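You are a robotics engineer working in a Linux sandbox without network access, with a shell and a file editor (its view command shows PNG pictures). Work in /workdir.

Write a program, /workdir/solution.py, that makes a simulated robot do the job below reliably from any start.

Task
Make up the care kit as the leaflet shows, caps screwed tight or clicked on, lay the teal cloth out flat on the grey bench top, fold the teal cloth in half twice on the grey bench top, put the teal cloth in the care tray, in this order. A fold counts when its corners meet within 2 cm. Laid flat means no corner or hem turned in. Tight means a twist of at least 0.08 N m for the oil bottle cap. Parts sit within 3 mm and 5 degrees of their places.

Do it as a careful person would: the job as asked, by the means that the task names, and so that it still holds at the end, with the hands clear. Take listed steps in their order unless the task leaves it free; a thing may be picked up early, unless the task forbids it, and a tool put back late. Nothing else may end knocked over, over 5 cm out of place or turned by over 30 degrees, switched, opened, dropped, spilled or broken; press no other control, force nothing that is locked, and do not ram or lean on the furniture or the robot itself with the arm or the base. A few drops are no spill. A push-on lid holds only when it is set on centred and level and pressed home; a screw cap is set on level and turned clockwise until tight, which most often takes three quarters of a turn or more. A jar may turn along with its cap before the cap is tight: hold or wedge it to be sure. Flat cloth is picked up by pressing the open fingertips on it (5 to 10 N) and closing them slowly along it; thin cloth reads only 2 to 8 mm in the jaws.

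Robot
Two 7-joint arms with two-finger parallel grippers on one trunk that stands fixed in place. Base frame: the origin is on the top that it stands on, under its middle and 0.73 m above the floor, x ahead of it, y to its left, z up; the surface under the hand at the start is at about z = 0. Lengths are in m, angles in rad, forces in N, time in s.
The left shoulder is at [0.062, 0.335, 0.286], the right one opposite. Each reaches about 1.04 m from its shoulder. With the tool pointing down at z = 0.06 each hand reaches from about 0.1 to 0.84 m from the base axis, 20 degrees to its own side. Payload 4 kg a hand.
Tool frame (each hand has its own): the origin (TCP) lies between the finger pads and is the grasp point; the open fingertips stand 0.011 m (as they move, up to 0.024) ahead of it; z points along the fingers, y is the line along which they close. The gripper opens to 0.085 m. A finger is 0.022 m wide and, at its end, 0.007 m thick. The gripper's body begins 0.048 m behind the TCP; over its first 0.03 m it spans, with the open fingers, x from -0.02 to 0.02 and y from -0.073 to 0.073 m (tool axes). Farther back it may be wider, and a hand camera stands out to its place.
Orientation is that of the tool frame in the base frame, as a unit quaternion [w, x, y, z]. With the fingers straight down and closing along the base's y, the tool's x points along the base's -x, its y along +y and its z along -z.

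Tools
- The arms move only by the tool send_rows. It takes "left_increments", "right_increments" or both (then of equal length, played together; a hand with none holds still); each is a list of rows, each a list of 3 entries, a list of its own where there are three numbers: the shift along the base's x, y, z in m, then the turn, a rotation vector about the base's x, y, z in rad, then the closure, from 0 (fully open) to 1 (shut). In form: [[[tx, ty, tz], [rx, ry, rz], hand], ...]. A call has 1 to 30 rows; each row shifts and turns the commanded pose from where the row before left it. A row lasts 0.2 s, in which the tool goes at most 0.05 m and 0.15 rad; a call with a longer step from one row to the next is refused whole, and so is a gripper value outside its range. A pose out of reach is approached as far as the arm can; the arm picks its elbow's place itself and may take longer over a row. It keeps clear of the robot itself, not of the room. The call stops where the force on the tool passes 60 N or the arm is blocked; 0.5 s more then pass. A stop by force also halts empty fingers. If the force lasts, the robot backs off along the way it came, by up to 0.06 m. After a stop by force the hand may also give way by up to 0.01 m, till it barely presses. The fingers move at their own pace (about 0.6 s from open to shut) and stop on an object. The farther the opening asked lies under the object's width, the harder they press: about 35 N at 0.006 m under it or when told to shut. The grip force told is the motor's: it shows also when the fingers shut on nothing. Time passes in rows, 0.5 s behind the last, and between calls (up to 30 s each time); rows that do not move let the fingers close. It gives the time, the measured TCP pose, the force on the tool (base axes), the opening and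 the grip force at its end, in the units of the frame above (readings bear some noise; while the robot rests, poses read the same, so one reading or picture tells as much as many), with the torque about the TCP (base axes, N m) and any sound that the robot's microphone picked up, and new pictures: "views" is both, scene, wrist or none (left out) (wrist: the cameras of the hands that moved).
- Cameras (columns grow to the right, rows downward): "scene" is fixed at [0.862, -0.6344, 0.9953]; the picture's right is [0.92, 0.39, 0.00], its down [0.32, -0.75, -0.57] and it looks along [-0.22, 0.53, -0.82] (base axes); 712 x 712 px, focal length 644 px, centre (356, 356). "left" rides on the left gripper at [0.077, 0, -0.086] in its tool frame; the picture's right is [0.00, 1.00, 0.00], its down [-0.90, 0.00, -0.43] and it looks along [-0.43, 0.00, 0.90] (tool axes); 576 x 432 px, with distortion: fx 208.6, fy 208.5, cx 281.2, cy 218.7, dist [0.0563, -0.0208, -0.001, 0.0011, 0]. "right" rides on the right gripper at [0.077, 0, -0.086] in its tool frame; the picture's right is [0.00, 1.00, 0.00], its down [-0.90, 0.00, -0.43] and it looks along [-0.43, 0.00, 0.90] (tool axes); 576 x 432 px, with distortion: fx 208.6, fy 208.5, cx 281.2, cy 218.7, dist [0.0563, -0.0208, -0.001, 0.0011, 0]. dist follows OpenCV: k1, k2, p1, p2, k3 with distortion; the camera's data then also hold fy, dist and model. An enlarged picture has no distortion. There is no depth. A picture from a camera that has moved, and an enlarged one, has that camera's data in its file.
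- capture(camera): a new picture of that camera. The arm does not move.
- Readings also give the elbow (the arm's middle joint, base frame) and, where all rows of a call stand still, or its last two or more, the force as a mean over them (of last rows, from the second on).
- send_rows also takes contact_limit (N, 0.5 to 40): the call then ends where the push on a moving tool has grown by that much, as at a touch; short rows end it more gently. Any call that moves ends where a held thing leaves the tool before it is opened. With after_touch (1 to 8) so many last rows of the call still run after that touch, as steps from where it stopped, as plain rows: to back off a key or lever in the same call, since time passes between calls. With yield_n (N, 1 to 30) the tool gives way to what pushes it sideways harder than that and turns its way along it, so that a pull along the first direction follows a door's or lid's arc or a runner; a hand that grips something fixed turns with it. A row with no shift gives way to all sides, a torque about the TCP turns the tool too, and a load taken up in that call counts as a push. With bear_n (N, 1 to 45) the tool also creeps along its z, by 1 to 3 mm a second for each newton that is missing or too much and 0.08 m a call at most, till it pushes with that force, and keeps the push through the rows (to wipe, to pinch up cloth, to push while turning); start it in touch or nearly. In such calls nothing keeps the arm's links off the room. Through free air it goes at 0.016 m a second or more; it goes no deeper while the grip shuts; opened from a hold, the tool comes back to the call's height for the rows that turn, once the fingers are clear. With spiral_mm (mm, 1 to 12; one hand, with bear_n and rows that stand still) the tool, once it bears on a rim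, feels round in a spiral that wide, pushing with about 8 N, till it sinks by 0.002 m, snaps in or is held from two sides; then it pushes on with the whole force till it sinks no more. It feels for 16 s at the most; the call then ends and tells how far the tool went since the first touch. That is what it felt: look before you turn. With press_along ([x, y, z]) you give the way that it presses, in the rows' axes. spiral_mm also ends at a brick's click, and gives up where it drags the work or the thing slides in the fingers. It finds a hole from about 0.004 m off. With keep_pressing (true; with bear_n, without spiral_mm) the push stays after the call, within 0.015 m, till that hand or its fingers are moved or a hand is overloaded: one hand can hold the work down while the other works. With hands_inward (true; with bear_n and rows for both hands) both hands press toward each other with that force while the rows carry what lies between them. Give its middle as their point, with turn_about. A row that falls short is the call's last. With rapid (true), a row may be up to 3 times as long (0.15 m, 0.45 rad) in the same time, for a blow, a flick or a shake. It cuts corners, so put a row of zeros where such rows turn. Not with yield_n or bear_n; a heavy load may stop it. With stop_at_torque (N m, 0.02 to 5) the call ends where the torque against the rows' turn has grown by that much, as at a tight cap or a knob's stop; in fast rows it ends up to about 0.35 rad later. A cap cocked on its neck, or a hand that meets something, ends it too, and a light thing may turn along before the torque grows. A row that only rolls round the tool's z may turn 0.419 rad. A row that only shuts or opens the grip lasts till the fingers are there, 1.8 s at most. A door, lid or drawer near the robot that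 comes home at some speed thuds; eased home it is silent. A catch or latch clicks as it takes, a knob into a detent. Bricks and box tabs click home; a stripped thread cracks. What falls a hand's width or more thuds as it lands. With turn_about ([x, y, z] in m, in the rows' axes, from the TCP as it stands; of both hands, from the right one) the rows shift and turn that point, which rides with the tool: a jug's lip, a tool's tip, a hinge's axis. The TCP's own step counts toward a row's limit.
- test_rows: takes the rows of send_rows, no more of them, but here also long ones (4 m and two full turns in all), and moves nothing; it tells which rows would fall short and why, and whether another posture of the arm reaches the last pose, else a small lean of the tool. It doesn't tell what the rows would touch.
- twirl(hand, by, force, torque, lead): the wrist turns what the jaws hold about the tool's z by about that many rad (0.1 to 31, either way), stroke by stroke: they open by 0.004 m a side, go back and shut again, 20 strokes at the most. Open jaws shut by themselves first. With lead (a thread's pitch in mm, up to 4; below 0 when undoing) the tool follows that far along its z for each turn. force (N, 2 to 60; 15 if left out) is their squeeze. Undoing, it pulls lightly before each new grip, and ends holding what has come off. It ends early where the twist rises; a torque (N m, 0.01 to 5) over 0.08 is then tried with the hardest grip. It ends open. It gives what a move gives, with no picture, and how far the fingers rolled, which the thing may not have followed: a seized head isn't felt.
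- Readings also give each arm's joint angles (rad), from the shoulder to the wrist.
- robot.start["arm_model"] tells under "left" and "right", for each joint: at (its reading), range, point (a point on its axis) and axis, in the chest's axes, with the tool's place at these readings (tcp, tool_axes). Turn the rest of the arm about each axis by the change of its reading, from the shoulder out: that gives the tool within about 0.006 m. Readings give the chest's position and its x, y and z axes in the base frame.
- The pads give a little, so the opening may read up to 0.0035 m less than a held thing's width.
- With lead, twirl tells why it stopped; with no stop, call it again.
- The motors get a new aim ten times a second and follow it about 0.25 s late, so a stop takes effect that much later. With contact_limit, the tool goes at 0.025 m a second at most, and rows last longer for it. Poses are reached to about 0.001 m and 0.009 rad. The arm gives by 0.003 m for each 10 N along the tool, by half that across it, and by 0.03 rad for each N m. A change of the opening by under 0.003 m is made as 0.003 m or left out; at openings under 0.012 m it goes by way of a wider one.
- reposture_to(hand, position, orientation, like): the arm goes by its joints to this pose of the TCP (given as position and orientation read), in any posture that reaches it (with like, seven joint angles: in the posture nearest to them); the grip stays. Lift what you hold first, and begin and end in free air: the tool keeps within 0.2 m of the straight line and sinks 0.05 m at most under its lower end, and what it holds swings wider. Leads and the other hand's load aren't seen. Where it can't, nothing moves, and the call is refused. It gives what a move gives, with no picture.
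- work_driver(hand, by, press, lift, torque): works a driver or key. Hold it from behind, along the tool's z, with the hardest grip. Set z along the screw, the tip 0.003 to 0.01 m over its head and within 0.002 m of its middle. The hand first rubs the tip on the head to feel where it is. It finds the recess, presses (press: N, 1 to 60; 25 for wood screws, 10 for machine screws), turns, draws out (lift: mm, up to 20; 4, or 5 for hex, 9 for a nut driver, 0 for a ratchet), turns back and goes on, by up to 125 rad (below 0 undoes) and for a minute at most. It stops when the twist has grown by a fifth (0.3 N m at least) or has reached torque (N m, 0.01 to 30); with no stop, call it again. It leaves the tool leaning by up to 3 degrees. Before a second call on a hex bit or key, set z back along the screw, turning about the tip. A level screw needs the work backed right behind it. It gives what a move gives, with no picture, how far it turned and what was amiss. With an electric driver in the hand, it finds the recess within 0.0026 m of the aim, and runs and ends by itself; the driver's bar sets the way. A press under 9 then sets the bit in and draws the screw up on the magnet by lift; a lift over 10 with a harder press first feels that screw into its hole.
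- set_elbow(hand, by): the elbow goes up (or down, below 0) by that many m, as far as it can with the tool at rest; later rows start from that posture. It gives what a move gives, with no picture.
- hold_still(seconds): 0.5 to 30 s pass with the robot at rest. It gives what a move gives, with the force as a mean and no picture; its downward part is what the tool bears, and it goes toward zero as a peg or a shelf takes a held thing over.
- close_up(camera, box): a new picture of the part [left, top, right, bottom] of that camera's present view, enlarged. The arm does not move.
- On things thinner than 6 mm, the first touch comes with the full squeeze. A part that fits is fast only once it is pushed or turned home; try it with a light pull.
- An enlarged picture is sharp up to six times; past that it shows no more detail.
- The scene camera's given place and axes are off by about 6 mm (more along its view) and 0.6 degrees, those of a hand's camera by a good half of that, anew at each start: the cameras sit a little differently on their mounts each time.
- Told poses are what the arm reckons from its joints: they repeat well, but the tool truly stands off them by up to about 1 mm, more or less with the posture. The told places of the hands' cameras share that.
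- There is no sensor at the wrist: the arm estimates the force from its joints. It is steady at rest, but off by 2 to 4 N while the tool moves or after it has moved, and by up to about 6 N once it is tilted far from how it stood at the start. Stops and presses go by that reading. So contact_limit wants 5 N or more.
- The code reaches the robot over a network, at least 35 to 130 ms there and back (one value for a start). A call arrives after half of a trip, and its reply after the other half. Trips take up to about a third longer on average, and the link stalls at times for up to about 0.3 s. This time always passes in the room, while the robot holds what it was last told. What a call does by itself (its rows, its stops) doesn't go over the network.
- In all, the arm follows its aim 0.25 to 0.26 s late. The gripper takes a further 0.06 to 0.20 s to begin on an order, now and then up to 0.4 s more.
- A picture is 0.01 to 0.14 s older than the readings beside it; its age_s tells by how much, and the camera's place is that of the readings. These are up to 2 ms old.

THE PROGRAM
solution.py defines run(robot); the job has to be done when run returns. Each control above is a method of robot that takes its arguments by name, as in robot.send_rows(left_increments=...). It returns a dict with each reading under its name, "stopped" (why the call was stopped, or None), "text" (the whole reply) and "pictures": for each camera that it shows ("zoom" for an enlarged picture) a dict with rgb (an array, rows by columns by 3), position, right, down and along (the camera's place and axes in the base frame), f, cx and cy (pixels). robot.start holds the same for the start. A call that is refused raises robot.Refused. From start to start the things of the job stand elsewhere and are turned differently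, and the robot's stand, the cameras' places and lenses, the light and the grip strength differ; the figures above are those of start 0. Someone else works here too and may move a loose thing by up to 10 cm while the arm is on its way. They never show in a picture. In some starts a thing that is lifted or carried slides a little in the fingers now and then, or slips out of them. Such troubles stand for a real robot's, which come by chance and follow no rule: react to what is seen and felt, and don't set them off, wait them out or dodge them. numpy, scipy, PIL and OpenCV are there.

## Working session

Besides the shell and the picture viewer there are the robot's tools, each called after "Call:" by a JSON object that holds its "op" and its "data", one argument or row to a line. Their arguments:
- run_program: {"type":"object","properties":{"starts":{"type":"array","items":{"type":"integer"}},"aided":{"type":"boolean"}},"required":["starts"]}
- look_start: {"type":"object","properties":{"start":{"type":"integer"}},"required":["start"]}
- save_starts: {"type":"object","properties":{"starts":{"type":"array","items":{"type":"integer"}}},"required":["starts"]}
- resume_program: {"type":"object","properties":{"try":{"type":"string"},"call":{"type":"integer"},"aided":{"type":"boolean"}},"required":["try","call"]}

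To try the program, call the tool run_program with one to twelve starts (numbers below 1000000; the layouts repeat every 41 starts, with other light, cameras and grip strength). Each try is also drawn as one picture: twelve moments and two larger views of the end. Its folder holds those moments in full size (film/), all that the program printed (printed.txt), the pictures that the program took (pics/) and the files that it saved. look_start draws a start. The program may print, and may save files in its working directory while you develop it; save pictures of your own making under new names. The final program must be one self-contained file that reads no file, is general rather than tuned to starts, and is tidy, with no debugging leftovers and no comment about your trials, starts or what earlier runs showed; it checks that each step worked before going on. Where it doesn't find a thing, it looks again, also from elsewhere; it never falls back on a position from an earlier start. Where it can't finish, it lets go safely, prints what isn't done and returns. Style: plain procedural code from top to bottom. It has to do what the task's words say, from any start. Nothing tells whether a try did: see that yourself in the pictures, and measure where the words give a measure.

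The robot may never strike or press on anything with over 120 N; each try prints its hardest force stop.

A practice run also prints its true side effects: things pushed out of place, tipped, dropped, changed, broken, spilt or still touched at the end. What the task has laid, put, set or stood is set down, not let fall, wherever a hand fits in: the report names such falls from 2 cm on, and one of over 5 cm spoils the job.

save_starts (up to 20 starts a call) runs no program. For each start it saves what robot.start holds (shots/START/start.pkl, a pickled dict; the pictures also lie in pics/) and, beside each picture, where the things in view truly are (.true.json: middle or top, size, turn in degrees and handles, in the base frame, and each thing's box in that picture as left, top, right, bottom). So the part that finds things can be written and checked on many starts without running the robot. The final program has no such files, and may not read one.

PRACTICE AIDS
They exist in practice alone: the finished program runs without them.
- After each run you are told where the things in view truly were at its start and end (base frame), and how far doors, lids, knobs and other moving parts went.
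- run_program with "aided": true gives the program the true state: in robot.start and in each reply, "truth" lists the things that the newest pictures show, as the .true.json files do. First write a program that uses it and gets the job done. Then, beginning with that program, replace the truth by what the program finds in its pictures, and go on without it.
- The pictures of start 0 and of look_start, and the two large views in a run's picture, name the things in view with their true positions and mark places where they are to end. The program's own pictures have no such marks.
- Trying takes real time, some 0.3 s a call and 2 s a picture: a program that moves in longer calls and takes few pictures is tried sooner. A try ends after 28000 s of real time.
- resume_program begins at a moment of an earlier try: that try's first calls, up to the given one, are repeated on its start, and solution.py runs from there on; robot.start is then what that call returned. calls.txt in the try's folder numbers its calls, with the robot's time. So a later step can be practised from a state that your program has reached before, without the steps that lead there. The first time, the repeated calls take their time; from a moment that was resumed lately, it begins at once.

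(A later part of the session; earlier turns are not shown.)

Call:
{"op": "run_program", "data": {
  "starts": [176,30,31,32,33,34,35,36,37,38,39,40]
}}

```text
start 176: the program ran to its end; ended at 1105 s after 530 calls; force stops 0; side effects: none; picture: runs/042_start176/film.png
truly, at the start (base frame, m): care tray middle [0.516, 0.238, 0.015], turned -85.0 degrees; beeswax tin middle [0.689, 0.518, 0.026], turned 75.0 degrees; wood soap bottle middle [0.526, 0.443, 0.054], turned 168.0 degrees; worktop oil bottle middle [0.62, 0.442, 0.061], turned 21.0 degrees; oil bottle cap middle [0.456, 0.483, 0.017], turned 159.0 degrees; soap bottle cap middle [0.6, 0.614, 0.01], turned -81.0 degrees; beeswax tin lid middle [0.537, 0.541, 0.015], turned -49.0 degrees; teal cloth middle [0.502, -0.002, 0.02], its own corners [[0.537, -0.11, 0.001], [0.511, -0.012, 0.002], [0.402, 0.063, 0.001], [0.544, -0.01, 0.04]], 19% lying open; grey bench top top [0.34, 0.113, 0.0], turned 90.0 degrees; care tray top [0.481, 0.235, 0.006], turned -85.0 degrees; pilot drill battery release button middle [0.271, 0.941, 0.191], slid to -0.0 (shut 0.0, open 0.004); blue quick clamp middle [0.495, 0.934, 0.163], turned 90.0 degrees; pilot drill middle [0.269, 1.009, 0.288], turned 2.0 degrees; pilot drill battery middle [0.269, 1.0, 0.176], turned 2.0 degrees; worktop care leaflet middle [0.26, 0.112, 0.133], turned 90.0 degrees; cabinet screwdriver battery middle [0.14, 0.99, 0.176], turned 0.0 degrees
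truly, at the end (base frame, m): care tray middle [0.517, 0.239, 0.015], turned -85.0 degrees; beeswax tin middle [0.619, 0.189, 0.026], turned -89.0 degrees; wood soap bottle middle [0.614, 0.252, 0.052], turned -85.0 degrees; worktop oil bottle middle [0.607, 0.311, 0.059], turned -84.0 degrees; oil bottle cap middle [0.607, 0.311, 0.107], turned 168.0 degrees; soap bottle cap middle [0.614, 0.252, 0.095], turned -133.0 degrees; beeswax tin lid middle [0.619, 0.189, 0.043], turned -44.0 degrees; teal cloth middle [0.492, 0.226, 0.009], its own corners [[0.566, 0.164, 0.007], [0.561, 0.158, 0.008], [0.566, 0.161, 0.01], [0.566, 0.166, 0.013]], 26% lying open; grey bench top top [0.34, 0.113, 0.0], turned 90.0 degrees; care tray top [0.482, 0.235, 0.006], turned -85.0 degrees; care goods board middle [0.552, 0.496, 0.004], turned 88.0 degrees; laser bracket middle [0.76, 0.723, 0.311], slid to -0.0 (shut 0.0, open 0.16); beige shorts middle [0.217, 0.555, 0.037], its own corners (two of the hem, then the upper outer ends) [[0.226, 0.606, 0.005], [0.107, 0.599, 0.005], [0.094, 0.49, 0.009], [0.244, 0.465, 0.007]], the middle of its top edge [0.139, 0.536, 0.005], 19% lying open
truly, parts that move: pilot drill battery release button slides from 0 (shut) to 4 (open) mm: -0 at the start, -0 to -0 on the way, -0 at the end; blue quick clamp sliding jaw slides from 0 (shut) to 120 (open) mm: 70 at the start, 70 to 70 on the way, 70 at the end; laser bracket slides from 0 (shut) to 160 (open) mm: -0 at the start, -0 to -0 on the way, -0 at the end
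The kit is made up, and the cloth lies folded in the tray.

start 30: the program ran to its end; ended at 680 s after 349 calls; force stops 0; side effects: none; picture: runs/042_start30/film.png
truly, at the start (base frame, m): care tray middle [0.551, 0.295, 0.015], turned 92.0 degrees; beeswax tin middle [0.645, 0.491, 0.028], turned 180.0 degrees; wood soap bottle middle [0.533, 0.476, 0.054], turned -86.0 degrees; worktop oil bottle middle [0.476, 0.464, 0.061], turned 90.0 degrees; oil bottle cap middle [0.455, 0.563, 0.017], turned 64.0 degrees; soap bottle cap middle [0.509, 0.611, 0.01], turned 32.0 degrees; beeswax tin lid middle [0.633, 0.615, 0.007], turned 106.0 degrees; teal cloth middle [0.501, -0.011, 0.018], its own corners [[0.556, -0.112, 0.001], [0.515, -0.024, 0.001], [0.403, 0.061, 0.001], [0.498, -0.036, 0.038]], 20% lying open; grey bench top top [0.34, 0.112, 0.0], turned 90.0 degrees; care tray top [0.586, 0.297, 0.006], turned 92.0 degrees; worktop care leaflet middle [0.26, 0.112, 0.133], turned 90.0 degrees; beige shorts middle [0.217, 0.555, 0.037], its own corners (two of the hem, then the upper outer ends) [[0.227, 0.606, 0.005], [0.107, 0.599, 0.005], [0.095, 0.49, 0.009], [0.244, 0.465, 0.007]], the middle of its top edge [0.14, 0.536, 0.005], 19% lying open; care goods board middle [0.56, 0.5, 0.004], turned 90.0 degrees; clothes tub middle [0.205, 0.561, 0.03], turned 180.0 degrees
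truly, at the end (base frame, m): care tray middle [0.551, 0.294, 0.015], turned 91.0 degrees; beeswax tin middle [0.454, 0.351, 0.026], turned 93.0 degrees; wood soap bottle middle [0.455, 0.288, 0.052], turned 94.0 degrees; worktop oil bottle middle [0.456, 0.229, 0.059], turned 92.0 degrees; oil bottle cap middle [0.456, 0.229, 0.107], turned -22.0 degrees; soap bottle cap middle [0.455, 0.288, 0.095], turned 33.0 degrees; beeswax tin lid middle [0.454, 0.351, 0.043], turned 91.0 degrees; teal cloth middle [0.596, 0.285, 0.011], its own corners [[0.659, 0.211, 0.007], [0.66, 0.217, 0.013], [0.665, 0.222, 0.007], [0.652, 0.21, 0.007]], 24% lying open; grey bench top top [0.34, 0.112, 0.0], turned 90.0 degrees; care tray top [0.586, 0.295, 0.006], turned 91.0 degrees; care goods board middle [0.56, 0.5, 0.004], turned 90.0 degrees; laser bracket middle [0.76, 0.723, 0.311], slid to -0.0 (shut 0.0, open 0.16); beige shorts middle [0.217, 0.555, 0.037], its own corners (two of the hem, then the upper outer ends) [[0.227, 0.606, 0.005], [0.107, 0.599, 0.005], [0.095, 0.49, 0.009], [0.244, 0.465, 0.007]], the middle of its top edge [0.14, 0.536, 0.005], 19% lying open
truly, parts that move: laser bracket slides from 0 (shut) to 160 (open) mm: -0 at the start, -0 to -0 on the way, -0 at the end; laser pole crank turns from 0 (shut) to 2880 (open) degrees: -0 at the start, -0 to -0 on the way, -0 at the end; blue quick clamp release tab slides from 0 (shut) to 4 (open) mm: -0 at the start, -0 to -0 on the way, -0 at the end; blue quick clamp sliding jaw slides from 0 (shut) to 120 (open) mm: 70 at the start, 70 to 70 on the way, 70 at the end
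The kit is made up, and the cloth lies folded in the tray.

start 31: the program ran to its end; ended at 759 s after 378 calls; force stops 0; side effects: none; picture: runs/042_start31/film.png
truly, at the start (base frame, m): care tray middle [0.548, 0.295, 0.015], turned 85.0 degrees; beeswax tin middle [0.635, 0.464, 0.028], turned 91.0 degrees; wood soap bottle middle [0.551, 0.459, 0.054], turned 91.0 degrees; worktop oil bottle middle [0.456, 0.461, 0.061], turned 1.0 degrees; oil bottle cap middle [0.466, 0.531, 0.017], turned 91.0 degrees; soap bottle cap middle [0.522, 0.601, 0.01], turned 158.0 degrees; beeswax tin lid middle [0.605, 0.532, 0.015], turned 91.0 degrees; teal cloth middle [0.528, 0.025, 0.018], its own corners [[0.595, -0.078, 0.002], [0.54, 0.007, 0.001], [0.41, 0.073, 0.001], [0.568, 0.036, 0.024]], 20% lying open; grey bench top top [0.34, 0.112, 0.0], turned 90.0 degrees; care tray top [0.583, 0.291, 0.006], turned 85.0 degrees; worktop care leaflet middle [0.26, 0.112, 0.133], turned 90.0 degrees; care goods board middle [0.55, 0.495, 0.004], turned 91.0 degrees; beige shorts middle [0.217, 0.555, 0.037], its own corners (two of the hem, then the upper outer ends) [[0.227, 0.606, 0.005], [0.107, 0.599, 0.005], [0.095, 0.49, 0.009], [0.244, 0.465, 0.007]], the middle of its top edge [0.14, 0.536, 0.005], 19% lying open; clothes tub middle [0.205, 0.561, 0.03], turned 180.0 degrees
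truly, at the end (base frame, m): care tray middle [0.55, 0.295, 0.015], turned 84.0 degrees; beeswax tin middle [0.458, 0.362, 0.026], turned 97.0 degrees; wood soap bottle middle [0.454, 0.299, 0.052], turned 82.0 degrees; worktop oil bottle middle [0.447, 0.241, 0.059], turned 85.0 degrees; oil bottle cap middle [0.447, 0.241, 0.107], turned 72.0 degrees; soap bottle cap middle [0.454, 0.299, 0.095], turned 153.0 degrees; beeswax tin lid middle [0.458, 0.362, 0.043], turned 87.0 degrees; teal cloth middle [0.605, 0.277, 0.013], its own corners [[0.652, 0.198, 0.015], [0.656, 0.205, 0.007], [0.649, 0.195, 0.009], [0.653, 0.198, 0.01]], 23% lying open; grey bench top top [0.34, 0.112, 0.0], turned 90.0 degrees; care tray top [0.585, 0.292, 0.006], turned 84.0 degrees; care goods board middle [0.55, 0.495, 0.004], turned 91.0 degrees; laser bracket middle [0.76, 0.723, 0.311], slid to -0.0 (shut 0.0, open 0.16); beige shorts middle [0.217, 0.555, 0.037], its own corners (two of the hem, then the upper outer ends) [[0.227, 0.606, 0.005], [0.107, 0.599, 0.005], [0.095, 0.49, 0.009], [0.244, 0.465, 0.007]], the middle of its top edge [0.14, 0.536, 0.005], 19% lying open
truly, parts that move: laser bracket slides from 0 (shut) to 160 (open) mm: -0 at the start, -0 to -0 on the way, -0 at the end; laser pole crank turns from 0 (shut) to 2880 (open) degrees: -0 at the start, -0 to -0 on the way, -0 at the end; blue quick clamp sliding jaw slides from 0 (shut) to 120 (open) mm: 70 at the start, 70 to 70 on the way, 70 at the end
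The kit is made up, and the cloth lies folded in the tray.

start 32: the program ran to its end; ended at 920 s after 496 calls; force stops 0; side effects: none; picture: runs/042_start32/film.png
truly, at the start (base frame, m): care tray middle [0.518, 0.227, 0.015], turned 6.0 degrees; beeswax tin middle [0.644, 0.442, 0.028], turned -129.0 degrees; wood soap bottle middle [0.558, 0.452, 0.054], turned 87.0 degrees; worktop oil bottle middle [0.474, 0.456, 0.061], turned 87.0 degrees; oil bottle cap middle [0.478, 0.53, 0.017], turned 87.0 degrees; soap bottle cap middle [0.5, 0.596, 0.01], turned -30.0 degrees; beeswax tin lid middle [0.618, 0.621, 0.007], turned -40.0 degrees; teal cloth middle [0.526, -0.01, 0.022], its own corners [[0.561, -0.117, 0.001], [0.564, -0.015, 0.001], [0.431, 0.075, 0.001], [0.552, -0.049, 0.042]], 17% lying open; grey bench top top [0.34, 0.113, 0.0], turned 90.0 degrees; care tray top [0.522, 0.193, 0.006], turned 6.0 degrees; worktop care leaflet middle [0.26, 0.112, 0.133], turned 90.0 degrees; care goods board middle [0.56, 0.487, 0.004], turned 87.0 degrees; beige shorts middle [0.217, 0.555, 0.037], its own corners (two of the hem, then the upper outer ends) [[0.226, 0.606, 0.005], [0.107, 0.599, 0.005], [0.094, 0.49, 0.009], [0.244, 0.465, 0.007]], the middle of its top edge [0.139, 0.536, 0.005], 19% lying open; clothes tub middle [0.205, 0.561, 0.03], turned -180.0 degrees
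truly, at the end (base frame, m): care tray middle [0.517, 0.229, 0.015], turned 6.0 degrees; beeswax tin middle [0.564, 0.331, 0.026], turned 49.0 degrees; wood soap bottle middle [0.501, 0.325, 0.052], turned 4.0 degrees; worktop oil bottle middle [0.443, 0.317, 0.059], turned 7.0 degrees; oil bottle cap middle [0.443, 0.317, 0.107], turned 95.0 degrees; soap bottle cap middle [0.501, 0.325, 0.095], turned 20.0 degrees; beeswax tin lid middle [0.523, 0.188, 0.013], turned -68.0 degrees; teal cloth middle [0.526, -0.01, 0.022], its own corners [[0.561, -0.117, 0.001], [0.564, -0.015, 0.001], [0.431, 0.075, 0.001], [0.552, -0.049, 0.042]], 17% lying open; grey bench top top [0.34, 0.113, 0.0], turned 90.0 degrees; care tray top [0.521, 0.194, 0.006], turned 6.0 degrees; care goods board middle [0.56, 0.487, 0.004], turned 87.0 degrees; beige shorts middle [0.217, 0.555, 0.037], its own corners (two of the hem, then the upper outer ends) [[0.226, 0.606, 0.005], [0.107, 0.599, 0.005], [0.094, 0.49, 0.009], [0.244, 0.465, 0.007]], the middle of its top edge [0.139, 0.536, 0.005], 19% lying open; laser bracket middle [0.76, 0.723, 0.311], slid to -0.0 (shut 0.0, open 0.16); clothes tub middle [0.205, 0.561, 0.03], turned -180.0 degrees
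truly, parts that move: laser bracket slides from 0 (shut) to 160 (open) mm: -0 at the start, -0 to -0 on the way, -0 at the end; laser pole crank turns from 0 (shut) to 2880 (open) degrees: -0 at the start, -0 to -0 on the way, -0 at the end; blue quick clamp sliding jaw slides from 0 (shut) to 120 (open) mm: 70 at the start, 70 to 70 on the way, 70 at the end
Not done: make up the kit; fold the cloth and put it in the tray (not in place: tin lid).

start 33: the program ran to its end; ended at 2236 s after 1043 calls; force stops 0; side effects: none; picture: runs/042_start33/film.png
truly, at the start (base frame, m): care tray middle [0.547, 0.293, 0.015], turned 85.0 degrees; beeswax tin middle [0.557, 0.464, 0.028], turned 176.0 degrees; wood soap bottle middle [0.486, 0.452, 0.054], turned 103.0 degrees; worktop oil bottle middle [0.499, 0.555, 0.061], turned -76.0 degrees; oil bottle cap middle [0.431, 0.562, 0.013], turned -4.0 degrees; soap bottle cap middle [0.597, 0.621, 0.01], turned -73.0 degrees; beeswax tin lid middle [0.615, 0.536, 0.015], turned 90.0 degrees; teal cloth middle [0.473, 0.018, 0.016], its own corners [[0.508, -0.094, 0.001], [0.484, -0.002, 0.001], [0.379, 0.105, 0.001], [0.538, 0.056, 0.001]], 23% lying open; grey bench top top [0.34, 0.112, 0.0], turned 90.0 degrees; care tray top [0.582, 0.29, 0.006], turned 85.0 degrees; worktop care leaflet middle [0.26, 0.112, 0.133], turned 90.0 degrees; care goods board middle [0.56, 0.5, 0.004], turned 90.0 degrees; laser bracket middle [0.76, 0.723, 0.311], slid to -0.0 (shut 0.0, open 0.16); beige shorts middle [0.217, 0.555, 0.037], its own corners (two of the hem, then the upper outer ends) [[0.227, 0.606, 0.005], [0.107, 0.599, 0.005], [0.095, 0.49, 0.009], [0.244, 0.465, 0.007]], the middle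 of its top edge [0.14, 0.536, 0.005], 19% lying open; clothes tub middle [0.205, 0.561, 0.03], turned 180.0 degrees; laser pole crank middle [0.823, 0.78, 0.2], turned to -0.0 degrees (shut 0.0, open 2880.0)
truly, at the end (base frame, m): care tray middle [0.543, 0.292, 0.015], turned 83.0 degrees; beeswax tin middle [0.453, 0.361, 0.026], turned 89.0 degrees; wood soap bottle middle [0.446, 0.299, 0.052], turned 82.0 degrees; worktop oil bottle middle [0.439, 0.24, 0.059], turned -96.0 degrees; oil bottle cap middle [0.439, 0.24, 0.107], turned -58.0 degrees; soap bottle cap middle [0.446, 0.299, 0.095], turned -80.0 degrees; beeswax tin lid middle [0.453, 0.361, 0.043], turned 85.0 degrees; teal cloth middle [0.591, 0.285, 0.013], its own corners [[0.647, 0.215, 0.029], [0.643, 0.212, 0.007], [0.647, 0.212, 0.013], [0.651, 0.213, 0.022]], 24% lying open; grey bench top top [0.34, 0.112, 0.0], turned 90.0 degrees; care tray top [0.578, 0.288, 0.006], turned 83.0 degrees; care goods board middle [0.56, 0.5, 0.004], turned 90.0 degrees; laser bracket middle [0.76, 0.723, 0.311], slid to -0.0 (shut 0.0, open 0.16); beige shorts middle [0.217, 0.555, 0.037], its own corners (two of the hem, then the upper outer ends) [[0.227, 0.606, 0.005], [0.107, 0.599, 0.005], [0.095, 0.49, 0.009], [0.244, 0.465, 0.007]], the middle of its top edge [0.14, 0.536, 0.005], 19% lying open
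truly, parts that move: laser bracket slides from 0 (shut) to 160 (open) mm: -0 at the start, -0 to -0 on the way, -0 at the end; laser pole crank turns from 0 (shut) to 2880 (open) degrees: -0 at the start, -0 to -0 on the way, -0 at the end; blue quick clamp release tab slides from 0 (shut) to 4 (open) mm: -0 at the start, -0 to -0 on the way, -0 at the end; blue quick clamp sliding jaw slides from 0 (shut) to 120 (open) mm: 70 at the start, 70 to 70 on the way, 70 at the end
The kit is made up, and the cloth lies folded in the tray.

start 34: the program ran to its end; ended at 1259 s after 602 calls; force stops 0; side effects: none; picture: runs/042_start34/film.png
truly, at the start (base frame, m): care tray middle [0.542, 0.306, 0.015], turned 90.0 degrees; beeswax tin middle [0.651, 0.467, 0.028], turned 93.0 degrees; wood soap bottle middle [0.568, 0.458, 0.054], turned 93.0 degrees; worktop oil bottle middle [0.484, 0.453, 0.061], turned 93.0 degrees; oil bottle cap middle [0.454, 0.534, 0.017], turned -88.0 degrees; soap bottle cap middle [0.521, 0.61, 0.01], turned 133.0 degrees; beeswax tin lid middle [0.628, 0.573, 0.012], turned 126.0 degrees; teal cloth middle [0.478, -0.022, 0.015], its own corners [[0.537, -0.123, 0.002], [0.508, -0.029, 0.001], [0.374, 0.032, 0.001], [0.411, -0.041, 0.003]], 23% lying open; grey bench top top [0.34, 0.113, 0.0], turned 90.0 degrees; care tray top [0.577, 0.306, 0.006], turned 90.0 degrees; worktop care leaflet middle [0.26, 0.112, 0.133], turned 90.0 degrees; care goods board middle [0.565, 0.494, 0.004], turned 93.0 degrees; beige shorts middle [0.217, 0.555, 0.037], its own corners (two of the hem, then the upper outer ends) [[0.226, 0.606, 0.005], [0.107, 0.599, 0.005], [0.094, 0.49, 0.009], [0.244, 0.465, 0.007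]], the middle of its top edge [0.139, 0.536, 0.005], 19% lying open; clothes tub middle [0.205, 0.561, 0.03], turned -180.0 degrees; laser bracket middle [0.76, 0.723, 0.311], slid to -0.0 (shut 0.0, open 0.16)
truly, at the end (base frame, m): care tray middle [0.542, 0.306, 0.015], turned 90.0 degrees; beeswax tin middle [0.446, 0.364, 0.026], turned 77.0 degrees; wood soap bottle middle [0.446, 0.302, 0.052], turned 81.0 degrees; worktop oil bottle middle [0.445, 0.242, 0.059], turned 90.0 degrees; oil bottle cap middle [0.445, 0.242, 0.107], turned -86.0 degrees; soap bottle cap middle [0.446, 0.302, 0.095], turned 134.0 degrees; beeswax tin lid middle [0.446, 0.364, 0.043], turned 110.0 degrees; teal cloth middle [0.595, 0.294, 0.013], its own corners [[0.651, 0.228, 0.01], [0.649, 0.23, 0.011], [0.656, 0.227, 0.015], [0.66, 0.23, 0.014]], 24% lying open; grey bench top top [0.34, 0.113, 0.0], turned 90.0 degrees; care tray top [0.577, 0.306, 0.006], turned 90.0 degrees; care goods board middle [0.565, 0.494, 0.004], turned 93.0 degrees; laser bracket middle [0.76, 0.723, 0.311], slid to -0.0 (shut 0.0, open 0.16); beige shorts middle [0.217, 0.555, 0.037], its own corners (two of the hem, then the upper outer ends) [[0.226, 0.606, 0.005], [0.107, 0.599, 0.005], [0.094, 0.49, 0.009], [0.244, 0.465, 0.007]], the middle of its top edge [0.139, 0.536, 0.005], 19% lying open
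truly, parts that move: laser bracket slides from 0 (shut) to 160 (open) mm: -0 at the start, -0 to -0 on the way, -0 at the end; laser pole crank turns from 0 (shut) to 2880 (open) degrees: -0 at the start, -0 to -0 on the way, -0 at the end; blue quick clamp sliding jaw slides from 0 (shut) to 120 (open) mm: 70 at the start, 70 to 70 on the way, 70 at the end
The kit is made up, and the cloth lies folded in the tray.

start 35: the program ran to its end; ended at 923 s after 507 calls; force stops 0; side effects: none; picture: runs/042_start35/film.png
truly, at the start (base frame, m): care tray middle [0.508, 0.23, 0.015], turned -13.0 degrees; beeswax tin middle [0.642, 0.503, 0.028], turned 32.0 degrees; wood soap bottle middle [0.552, 0.436, 0.054], turned -127.0 degrees; worktop oil bottle middle [0.457, 0.48, 0.061], turned 28.0 degrees; oil bottle cap middle [0.45, 0.558, 0.017], turned -126.0 degrees; soap bottle cap middle [0.628, 0.576, 0.014], turned -94.0 degrees; beeswax tin lid middle [0.559, 0.615, 0.007], turned 36.0 degrees; teal cloth middle [0.513, -0.02, 0.022], its own corners [[0.546, -0.124, 0.001], [0.545, -0.021, 0.001], [0.426, 0.051, 0.001], [0.543, -0.049, 0.056]], 18% lying open; grey bench top top [0.34, 0.112, 0.0], turned 90.0 degrees; care tray top [0.5, 0.196, 0.006], turned -13.0 degrees; worktop care leaflet middle [0.26, 0.112, 0.133], turned 90.0 degrees; care goods board middle [0.56, 0.5, 0.004], turned 90.0 degrees; beige shorts middle [0.217, 0.555, 0.037], its own corners (two of the hem, then the upper outer ends) [[0.227, 0.606, 0.005], [0.107, 0.599, 0.005], [0.095, 0.49, 0.009], [0.244, 0.465, 0.007]], the middle of its top edge [0.14, 0.536, 0.005], 19% lying open; clothes tub middle [0.205, 0.561, 0.03], turned 180.0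 degrees
truly, at the end (base frame, m): care tray middle [0.508, 0.23, 0.015], turned -13.0 degrees; beeswax tin middle [0.588, 0.312, 0.026], turned -18.0 degrees; wood soap bottle middle [0.525, 0.326, 0.052], turned 3.0 degrees; worktop oil bottle middle [0.468, 0.34, 0.059], turned -13.0 degrees; oil bottle cap middle [0.468, 0.34, 0.107], turned -64.0 degrees; soap bottle cap middle [0.499, 0.193, 0.019], turned -178.0 degrees; beeswax tin lid middle [0.559, 0.615, 0.007], turned 36.0 degrees; teal cloth middle [0.513, -0.02, 0.022], its own corners [[0.546, -0.124, 0.001], [0.545, -0.021, 0.001], [0.426, 0.051, 0.001], [0.543, -0.049, 0.056]], 18% lying open; grey bench top top [0.34, 0.112, 0.0], turned 90.0 degrees; care tray top [0.5, 0.196, 0.006], turned -13.0 degrees; care goods board middle [0.56, 0.5, 0.004], turned 90.0 degrees; beige shorts middle [0.217, 0.555, 0.037], its own corners (two of the hem, then the upper outer ends) [[0.227, 0.606, 0.005], [0.107, 0.599, 0.005], [0.095, 0.49, 0.009], [0.244, 0.465, 0.007]], the middle of its top edge [0.14, 0.536, 0.005], 19% lying open; laser bracket middle [0.76, 0.723, 0.311], slid to 0.0 (shut 0.0, open 0.16); clothes tub middle [0.205, 0.561, 0.03], turned 180.0 degrees
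truly, parts that move: laser bracket slides from 0 (shut) to 160 (open) mm: -0 at the start, -0 to -0 on the way, 0 at the end; laser pole crank turns from 0 (shut) to 2880 (open) degrees: -0 at the start, -0 to 0.1 on the way, 0.1 at the end; blue quick clamp release tab slides from 0 (shut) to 4 (open) mm: -0 at the start, -0 to -0 on the way, -0 at the end; blue quick clamp sliding jaw slides from 0 (shut) to 120 (open) mm: 70 at the start, 70 to 70 on the way, 70 at the end; blue quick clamp lever turns from 0 (shut) to 24 (open) degrees: -0 at the start, -0 to -0 on the way, -0 at the end
Not done: make up the kit; fold the cloth and put it in the tray (not in place: soap bottle cap, tin lid).

start 36: the program ran to its end; ended at 846 s after 418 calls; force stops 0; side effects: none; picture: runs/042_start36/film.png
truly, at the start (base frame, m): care tray middle [0.562, 0.313, 0.015], turned 92.0 degrees; beeswax tin middle [0.644, 0.468, 0.028], turned 90.0 degrees; wood soap bottle middle [0.498, 0.459, 0.054], turned 151.0 degrees; worktop oil bottle middle [0.624, 0.635, 0.021], turned -71.0 degrees; oil bottle cap middle [0.44, 0.537, 0.017], turned 32.0 degrees; soap bottle cap middle [0.578, 0.489, 0.018], turned 38.0 degrees; beeswax tin lid middle [0.521, 0.617, 0.007], turned 116.0 degrees; teal cloth middle [0.513, 0.008, 0.017], its own corners [[0.531, -0.107, 0.001], [0.528, 0.005, 0.001], [0.412, 0.112, 0.001], [0.594, -0.003, 0.001]], 30% lying open; grey bench top top [0.34, 0.112, 0.0], turned 90.0 degrees; care tray top [0.597, 0.314, 0.006], turned 92.0 degrees; pilot drill battery release button middle [0.272, 0.941, 0.191], slid to -0.0 (shut 0.0, open 0.004); cabinet screwdriver battery release button middle [0.14, 0.931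, 0.191], slid to -0.0 (shut 0.0, open 0.004); pilot drill middle [0.269, 1.009, 0.288], turned 2.0 degrees; cabinet screwdriver middle [0.14, 0.986, 0.285], turned 0.0 degrees; pilot drill battery middle [0.27, 1.0, 0.176], turned 2.0 degrees; worktop care leaflet middle [0.26, 0.112, 0.133], turned 90.0 degrees
truly, at the end (base frame, m): care tray middle [0.56, 0.315, 0.015], turned 91.0 degrees; beeswax tin middle [0.462, 0.371, 0.026], turned 88.0 degrees; wood soap bottle middle [0.464, 0.308, 0.052], turned 91.0 degrees; worktop oil bottle middle [0.465, 0.249, 0.059], turned 92.0 degrees; oil bottle cap middle [0.465, 0.249, 0.107], turned 36.0 degrees; soap bottle cap middle [0.464, 0.308, 0.095], turned 40.0 degrees; beeswax tin lid middle [0.462, 0.371, 0.043], turned 105.0 degrees; teal cloth middle [0.615, 0.305, 0.013], its own corners [[0.669, 0.237, 0.029], [0.674, 0.242, 0.011], [0.665, 0.233, 0.019], [0.666, 0.232, 0.02]], 24% lying open; grey bench top top [0.34, 0.112, 0.0], turned 90.0 degrees; care tray top [0.595, 0.315, 0.006], turned 91.0 degrees; care goods board middle [0.56, 0.5, 0.004], turned 90.0 degrees; laser bracket middle [0.76, 0.723, 0.311], slid to -0.0 (shut 0.0, open 0.16); beige shorts middle [0.217, 0.555, 0.037], its own corners (two of the hem, then the upper outer ends) [[0.227, 0.606, 0.005], [0.107, 0.599, 0.005], [0.095, 0.49, 0.009], [0.244, 0.465, 0.007]], the middle of its top edge [0.14, 0.536, 0.005], 19% lying open
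truly, parts that move: pilot drill battery release button slides from 0 (shut) to 4 (open) mm: -0 at the start, -0 to -0 on the way, -0 at the end; cabinet screwdriver battery release button slides from 0 (shut) to 4 (open) mm: -0 at the start, -0 to -0 on the way, -0 at the end; laser bracket slides from 0 (shut) to 160 (open) mm: -0 at the start, -0 to -0 on the way, -0 at the end; laser pole crank turns from 0 (shut) to 2880 (open) degrees: -0 at the start, -0 to -0 on the way, -0 at the end; blue quick clamp release tab slides from 0 (shut) to 4 (open) mm: -0 at the start, -0 to -0 on the way, -0 at the end; blue quick clamp sliding jaw slides from 0 (shut) to 120 (open) mm: 70 at the start, 70 to 70 on the way, 70 at the end
The kit is made up, and the cloth lies folded in the tray.

start 37: the program ran to its end; ended at 1586 s after 751 calls; force stops 0; side effects: none; picture: runs/042_start37/film.png
truly, at the start (base frame, m): care tray middle [0.558, 0.293, 0.015], turned 83.0 degrees; beeswax tin middle [0.644, 0.468, 0.028], turned 90.0 degrees; wood soap bottle middle [0.547, 0.481, 0.054], turned 135.0 degrees; worktop oil bottle middle [0.438, 0.486, 0.061], turned 176.0 degrees; oil bottle cap middle [0.498, 0.572, 0.014], turned 175.0 degrees; soap bottle cap middle [0.551, 0.587, 0.013], turned -167.0 degrees; beeswax tin lid middle [0.63, 0.586, 0.011], turned -162.0 degrees; teal cloth middle [0.524, 0.046, 0.019], its own corners [[0.549, -0.062, 0.001], [0.541, 0.043, 0.001], [0.443, 0.164, 0.001], [0.567, 0.021, 0.012]], 21% lying open; grey bench top top [0.34, 0.113, 0.0], turned 90.0 degrees; care tray top [0.593, 0.288, 0.006], turned 83.0 degrees; care goods board middle [0.56, 0.5, 0.004], turned 90.0 degrees; worktop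 care leaflet middle [0.26, 0.112, 0.133], turned 90.0 degrees; laser bracket middle [0.76, 0.723, 0.311], slid to -0.0 (shut 0.0, open 0.16); beige shorts middle [0.217, 0.555, 0.037], its own corners (two of the hem, then the upper outer ends) [[0.226, 0.606, 0.005], [0.107, 0.599, 0.005], [0.094, 0.49, 0.009], [0.244, 0.465, 0.007]], the middle of its top edge [0.139, 0.536, 0.005], 19% lying open; clothes tub middle [0.205, 0.561, 0.03], turned -180.0 degrees; laser pole crank middle [0.822, 0.78, 0.2], turned to -0.0 degrees (shut 0.0, open 2880.0)
truly, at the end (base frame, m): care tray middle [0.558, 0.293, 0.015], turned 83.0 degrees; beeswax tin middle [0.47, 0.361, 0.026], turned 77.0 degrees; wood soap bottle middle [0.462, 0.299, 0.052], turned 80.0 degrees; worktop oil bottle middle [0.454, 0.241, 0.059], turned 83.0 degrees; oil bottle cap middle [0.454, 0.241, 0.107], turned 166.0 degrees; soap bottle cap middle [0.462, 0.299, 0.095], turned -170.0 degrees; beeswax tin lid middle [0.47, 0.361, 0.043], turned -172.0 degrees; teal cloth middle [0.603, 0.273, 0.012], its own corners [[0.655, 0.193, 0.008], [0.647, 0.19, 0.007], [0.649, 0.193, 0.007], [0.66, 0.205, 0.021]], 24% lying open; grey bench top top [0.34, 0.113, 0.0], turned 90.0 degrees; care tray top [0.593, 0.288, 0.006], turned 83.0 degrees; care goods board middle [0.56, 0.5, 0.004], turned 90.0 degrees; laser bracket middle [0.76, 0.723, 0.311], slid to -0.0 (shut 0.0, open 0.16); beige shorts middle [0.217, 0.555, 0.037], its own corners (two of the hem, then the upper outer ends) [[0.226, 0.606, 0.005], [0.107, 0.599, 0.005], [0.094, 0.49, 0.009], [0.244, 0.465, 0.007]], the middle of its top edge [0.139, 0.536, 0.005], 19% lying open
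truly, parts that move: laser bracket slides from 0 (shut) to 160 (open) mm: -0 at the start, -0 to -0 on the way, -0 at the end; laser pole crank turns from 0 (shut) to 2880 (open) degrees: -0 at the start, -0 to -0 on the way, -0 at the end; blue quick clamp release tab slides from 0 (shut) to 4 (open) mm: -0 at the start, -0 to -0 on the way, -0 at the end; blue quick clamp sliding jaw slides from 0 (shut) to 120 (open) mm: 70 at the start, 70 to 70 on the way, 70 at the end; spares carton front bottom flap turns from 90 (shut) to 0 (open) degrees: 0 at the start, 0 to 0 on the way, 0 at the end; spares carton left bottom flap turns from 90 (shut) to 0 (open) degrees: 0 at the start, 0 to 0 on the way, 0 at the end; pilot drill battery release button slides from 0 (shut) to 4 (open) mm: -0 at the start, -0 to -0 on the way, -0 at the end
The kit is made up, and the cloth lies folded in the tray.

start 38: the program ran to its end; ended at 2541 s after 1179 calls; force stops 0; side effects: none; picture: runs/042_start38/film.png
truly, at the start (base frame, m): care tray middle [0.516, 0.287, 0.015], turned 90.0 degrees; beeswax tin middle [0.646, 0.516, 0.028], turned 149.0 degrees; wood soap bottle middle [0.547, 0.466, 0.054], turned 84.0 degrees; worktop oil bottle middle [0.429, 0.495, 0.061], turned 19.0 degrees; oil bottle cap middle [0.461, 0.558, 0.017], turned -48.0 degrees; soap bottle cap middle [0.555, 0.539, 0.018], turned 84.0 degrees; beeswax tin lid middle [0.607, 0.614, 0.007], turned 152.0 degrees; teal cloth middle [0.45, 0.018, 0.018], its own corners [[0.47, -0.103, 0.004], [0.463, -0.002, 0.001], [0.352, 0.084, 0.015], [0.486, 0.004, 0.042]], 19% lying open; grey bench top top [0.34, 0.112, 0.0], turned 90.0 degrees; care tray top [0.551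, 0.288, 0.006], turned 90.0 degrees; worktop care leaflet middle [0.26, 0.112, 0.133], turned 90.0 degrees; care goods board middle [0.551, 0.501, 0.004], turned 84.0 degrees; beige shorts middle [0.217, 0.555, 0.037], its own corners (two of the hem, then the upper outer ends) [[0.227, 0.606, 0.005], [0.107, 0.599, 0.005], [0.095, 0.49, 0.009], [0.244, 0.465, 0.007]], the middle of its top edge [0.14, 0.536, 0.005], 19% lying open; clothes tub middle [0.205, 0.561, 0.03], turned 180.0 degrees
truly, at the end (base frame, m): care tray middle [0.516, 0.286, 0.015], turned 90.0 degrees; beeswax tin middle [0.42, 0.346, 0.026], turned 120.0 degrees; wood soap bottle middle [0.42, 0.282, 0.052], turned 84.0 degrees; worktop oil bottle middle [0.419, 0.223, 0.059], turned 89.0 degrees; oil bottle cap middle [0.419, 0.223, 0.107], turned -64.0 degrees; soap bottle cap middle [0.42, 0.282, 0.095], turned 83.0 degrees; beeswax tin lid middle [0.42, 0.346, 0.043], turned 123.0 degrees; teal cloth middle [0.513, -0.058, 0.005], its own corners [[0.46, -0.125, 0.001], [0.451, -0.148, 0.001], [0.441, -0.139, 0.001], [0.469, -0.126, 0.002]], 28% lying open; grey bench top top [0.34, 0.112, 0.0], turned 90.0 degrees; care tray top [0.551, 0.286, 0.006], turned 90.0 degrees; care goods board middle [0.551, 0.501, 0.004], turned 84.0 degrees; beige shorts middle [0.217, 0.555, 0.037], its own corners (two of the hem, then the upper outer ends) [[0.227, 0.606, 0.005], [0.107, 0.599, 0.005], [0.095, 0.49, 0.009], [0.244, 0.465, 0.007]], the middle of its top edge [0.14, 0.536, 0.005], 19% lying open; laser bracket middle [0.76, 0.723, 0.311], slid to -0.0 (shut 0.0, open 0.16); clothes tub middle [0.205, 0.561, 0.03], turned 180.0 degrees
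truly, parts that move: laser bracket slides from 0 (shut) to 160 (open) mm: -0 at the start, -0 to -0 on the way, -0 at the end; laser pole crank turns from 0 (shut) to 2880 (open) degrees: -0 at the start, -0 to -0 on the way, -0 at the end; blue quick clamp release tab slides from 0 (shut) to 4 (open) mm: -0 at the start, -0 to -0 on the way, -0 at the end; blue quick clamp sliding jaw slides from 0 (shut) to 120 (open) mm: 70 at the start, 70 to 70 on the way, 70 at the end
Not done: fold the cloth and put it in the tray (the cloth does not lie neatly folded in the tray).

start 39: the program ran to its end; ended at 868 s after 435 calls; force stops 0; side effects: none; picture: runs/042_start39/film.png
truly, at the start (base frame, m): care tray middle [0.548, 0.307, 0.015], turned 87.0 degrees; beeswax tin middle [0.667, 0.507, 0.028], turned -24.0 degrees; wood soap bottle middle [0.592, 0.47, 0.054], turned 122.0 degrees; worktop oil bottle middle [0.476, 0.464, 0.061], turned 90.0 degrees; oil bottle cap middle [0.455, 0.575, 0.013], turned -139.0 degrees; soap bottle cap middle [0.523, 0.583, 0.013], turned 175.0 degrees; beeswax tin lid middle [0.601, 0.612, 0.007], turned -54.0 degrees; teal cloth middle [0.581, 0.088, 0.019], its own corners [[0.627, -0.02, 0.001], [0.598, 0.086, 0.002], [0.473, 0.175, 0.001], [0.64, 0.09, 0.033]], 20% lying open; grey bench top top [0.34, 0.113, 0.0], turned 90.0 degrees; care tray top [0.583, 0.306, 0.006], turned 87.0 degrees; worktop care leaflet middle [0.26, 0.112, 0.133], turned 90.0 degrees; beige shorts middle [0.217, 0.555, 0.037], its own corners (two of the hem, then the upper outer ends) [[0.226, 0.606, 0.005], [0.107, 0.599, 0.005], [0.094, 0.49, 0.009], [0.244, 0.465, 0.007]], the middle of its top edge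 [0.139, 0.536, 0.005], 19% lying open; cabinet screwdriver battery release button middle [0.14, 0.931, 0.191], slid to -0.0 (shut 0.0, open 0.004); clothes tub middle [0.205, 0.561, 0.03], turned -180.0 degrees; pilot drill battery release button middle [0.271, 0.941, 0.191], slid to -0.0 (shut 0.0, open 0.004); cabinet screwdriver middle [0.14, 0.986, 0.285], turned 0.0 degrees
truly, at the end (base frame, m): care tray middle [0.548, 0.305, 0.015], turned 87.0 degrees; beeswax tin middle [0.456, 0.368, 0.026], turned 81.0 degrees; wood soap bottle middle [0.45, 0.305, 0.052], turned 85.0 degrees; worktop oil bottle middle [0.448, 0.247, 0.059], turned 87.0 degrees; oil bottle cap middle [0.448, 0.247, 0.107], turned -138.0 degrees; soap bottle cap middle [0.45, 0.305, 0.095], turned -106.0 degrees; beeswax tin lid middle [0.456, 0.368, 0.043], turned -82.0 degrees; teal cloth middle [0.601, 0.296, 0.012], its own corners [[0.661, 0.223, 0.018], [0.654, 0.223, 0.007], [0.653, 0.217, 0.012], [0.655, 0.217, 0.013]], 24% lying open; grey bench top top [0.34, 0.113, 0.0], turned 90.0 degrees; care tray top [0.583, 0.303, 0.006], turned 87.0 degrees; care goods board middle [0.56, 0.5, 0.004], turned 90.0 degrees; laser bracket middle [0.76, 0.723, 0.311], slid to -0.0 (shut 0.0, open 0.16); beige shorts middle [0.217, 0.555, 0.037], its own corners (two of the hem, then the upper outer ends) [[0.226, 0.606, 0.005], [0.107, 0.599, 0.005], [0.094, 0.49, 0.009], [0.244, 0.465, 0.007]], the middle of its top edge [0.139, 0.536, 0.005], 19% lying open
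truly, parts that move: cabinet screwdriver battery release button slides from 0 (shut) to 4 (open) mm: -0 at the start, -0 to -0 on the way, -0 at the end; pilot drill battery release button slides from 0 (shut) to 4 (open) mm: -0 at the start, -0 to -0 on the way, -0 at the end; laser bracket slides from 0 (shut) to 160 (open) mm: -0 at the start, -0 to -0 on the way, -0 at the end; laser pole crank turns from 0 (shut) to 2880 (open) degrees: -0 at the start, -0 to -0 on the way, -0 at the end; blue quick clamp sliding jaw slides from 0 (shut) to 120 (open) mm: 70 at the start, 70 to 70 on the way, 70 at the end
The kit is made up, and the cloth lies folded in the tray.

start 40: the program ran to its end; ended at 864 s after 429 calls; force stops 0; side effects: none; picture: runs/042_start40/film.png
truly, at the start (base frame, m): care tray middle [0.561, 0.289, 0.015], turned 74.0 degrees; beeswax tin middle [0.644, 0.468, 0.028], turned 90.0 degrees; wood soap bottle middle [0.56, 0.464, 0.054], turned 90.0 degrees; worktop oil bottle middle [0.476, 0.464, 0.061], turned 90.0 degrees; oil bottle cap middle [0.476, 0.538, 0.017], turned 90.0 degrees; soap bottle cap middle [0.581, 0.609, 0.01], turned -135.0 degrees; beeswax tin lid middle [0.508, 0.619, 0.007], turned 38.0 degrees; teal cloth middle [0.492, 0.019, 0.019], its own corners [[0.533, -0.094, 0.001], [0.526, 0.01, 0.004], [0.391, 0.123, 0.001], [0.551, 0.028, 0.004]], 21% lying open; grey bench top top [0.34, 0.113, 0.0], turned 90.0 degrees; care tray top [0.595, 0.28, 0.006], turned 74.0 degrees; worktop care leaflet middle [0.26, 0.112, 0.133], turned 90.0 degrees; care goods board middle [0.56, 0.5, 0.004], turned 90.0 degrees; laser bracket middle [0.76, 0.723, 0.311], slid to -0.0 (shut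 0.0, open 0.16); beige shorts middle [0.217, 0.555, 0.037], its own corners (two of the hem, then the upper outer ends) [[0.226, 0.606, 0.005], [0.107, 0.599, 0.005], [0.094, 0.49, 0.009], [0.244, 0.465, 0.007]], the middle of its top edge [0.139, 0.536, 0.005], 19% lying open; clothes tub middle [0.205, 0.561, 0.03], turned -180.0 degrees; blue quick clamp release tab middle [0.507, 0.941, 0.163], slid to -0.0 (shut 0.0, open 0.004)
truly, at the end (base frame, m): care tray middle [0.561, 0.289, 0.015], turned 74.0 degrees; beeswax tin middle [0.484, 0.372, 0.026], turned 66.0 degrees; wood soap bottle middle [0.467, 0.31, 0.052], turned 74.0 degrees; worktop oil bottle middle [0.45, 0.254, 0.059], turned 75.0 degrees; oil bottle cap middle [0.45, 0.254, 0.107], turned 51.0 degrees; soap bottle cap middle [0.467, 0.31, 0.095], turned -134.0 degrees; beeswax tin lid middle [0.484, 0.372, 0.043], turned -5.0 degrees; teal cloth middle [0.605, 0.263, 0.012], its own corners [[0.644, 0.192, 0.007], [0.648, 0.185, 0.008], [0.652, 0.196, 0.008], [0.649, 0.195, 0.009]], 24% lying open; grey bench top top [0.34, 0.113, 0.0], turned 90.0 degrees; care tray top [0.595, 0.279, 0.006], turned 74.0 degrees; care goods board middle [0.56, 0.5, 0.004], turned 90.0 degrees; laser bracket middle [0.76, 0.723, 0.311], slid to -0.0 (shut 0.0, open 0.16); beige shorts middle [0.217, 0.555, 0.037], its own corners (two of the hem, then the upper outer ends) [[0.226, 0.606, 0.005], [0.107, 0.599, 0.005], [0.094, 0.49, 0.009], [0.244, 0.465, 0.007]], the middle of its top edge [0.139, 0.536, 0.005], 19% lying open
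truly, parts that move: laser bracket slides from 0 (shut) to 160 (open) mm: -0 at the start, -0 to -0 on the way, -0 at the end; blue quick clamp release tab slides from 0 (shut) to 4 (open) mm: -0 at the start, -0 to -0 on the way, -0 at the end; laser pole crank turns from 0 (shut) to 2880 (open) degrees: -0 at the start, -0 to -0 on the way, -0 at the end; blue quick clamp sliding jaw slides from 0 (shut) to 120 (open) mm: 70 at the start, 70 to 70 on the way, 70 at the end
The kit is made up, and the cloth lies folded in the tray.
```

```bash
cd /workdir; ls runs/042_start32 runs/042_start32/pics | head -60; wc -l solution.py src/*.py; cat runs/042_start32/printed.txt
```

```text
runs/042_start32:
calls.txt
film
film.png
pics
printed.txt
solution.py

runs/042_start32/pics:
000_left.json
000_left.png
000_right.json
000_right.png
000_scene.json
000_scene.png
003_zoom.json
003_zoom.png
006_zoom.json
006_zoom.png
008_zoom.json
008_zoom.png
011_zoom.json
011_zoom.png
013_zoom.json
013_zoom.png
015_zoom.json
015_zoom.png
018_zoom.json
018_zoom.png
022_zoom.json
022_zoom.png
024_zoom.json
024_zoom.png
027_zoom.json
027_zoom.png
029_zoom.json
029_zoom.png
033_zoom.json
033_zoom.png
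035_zoom.json
035_zoom.png
041_zoom.json
041_zoom.png
042_zoom.json
042_zoom.png
053_zoom.json
053_zoom.png
055_zoom.json
055_zoom.png
058_zoom.json
058_zoom.png
060_zoom.json
060_zoom.png
064_zoom.json
064_zoom.png
066_zoom.json
066_zoom.png
071_zoom.json
071_zoom.png
072_zoom.json
  2146 solution.py
   303 src/a_core.py
   121 src/b_sight.py
   312 src/b_things.py
   528 src/bb_kit.py
   533 src/c_cloth.py
   386 src/d_fold.py
    24 src/e_run.py
   100 src/z_dev.py
  4453 total
Not done: make up the kit; fold the cloth and put it in the tray (not in place: tin lid).
```

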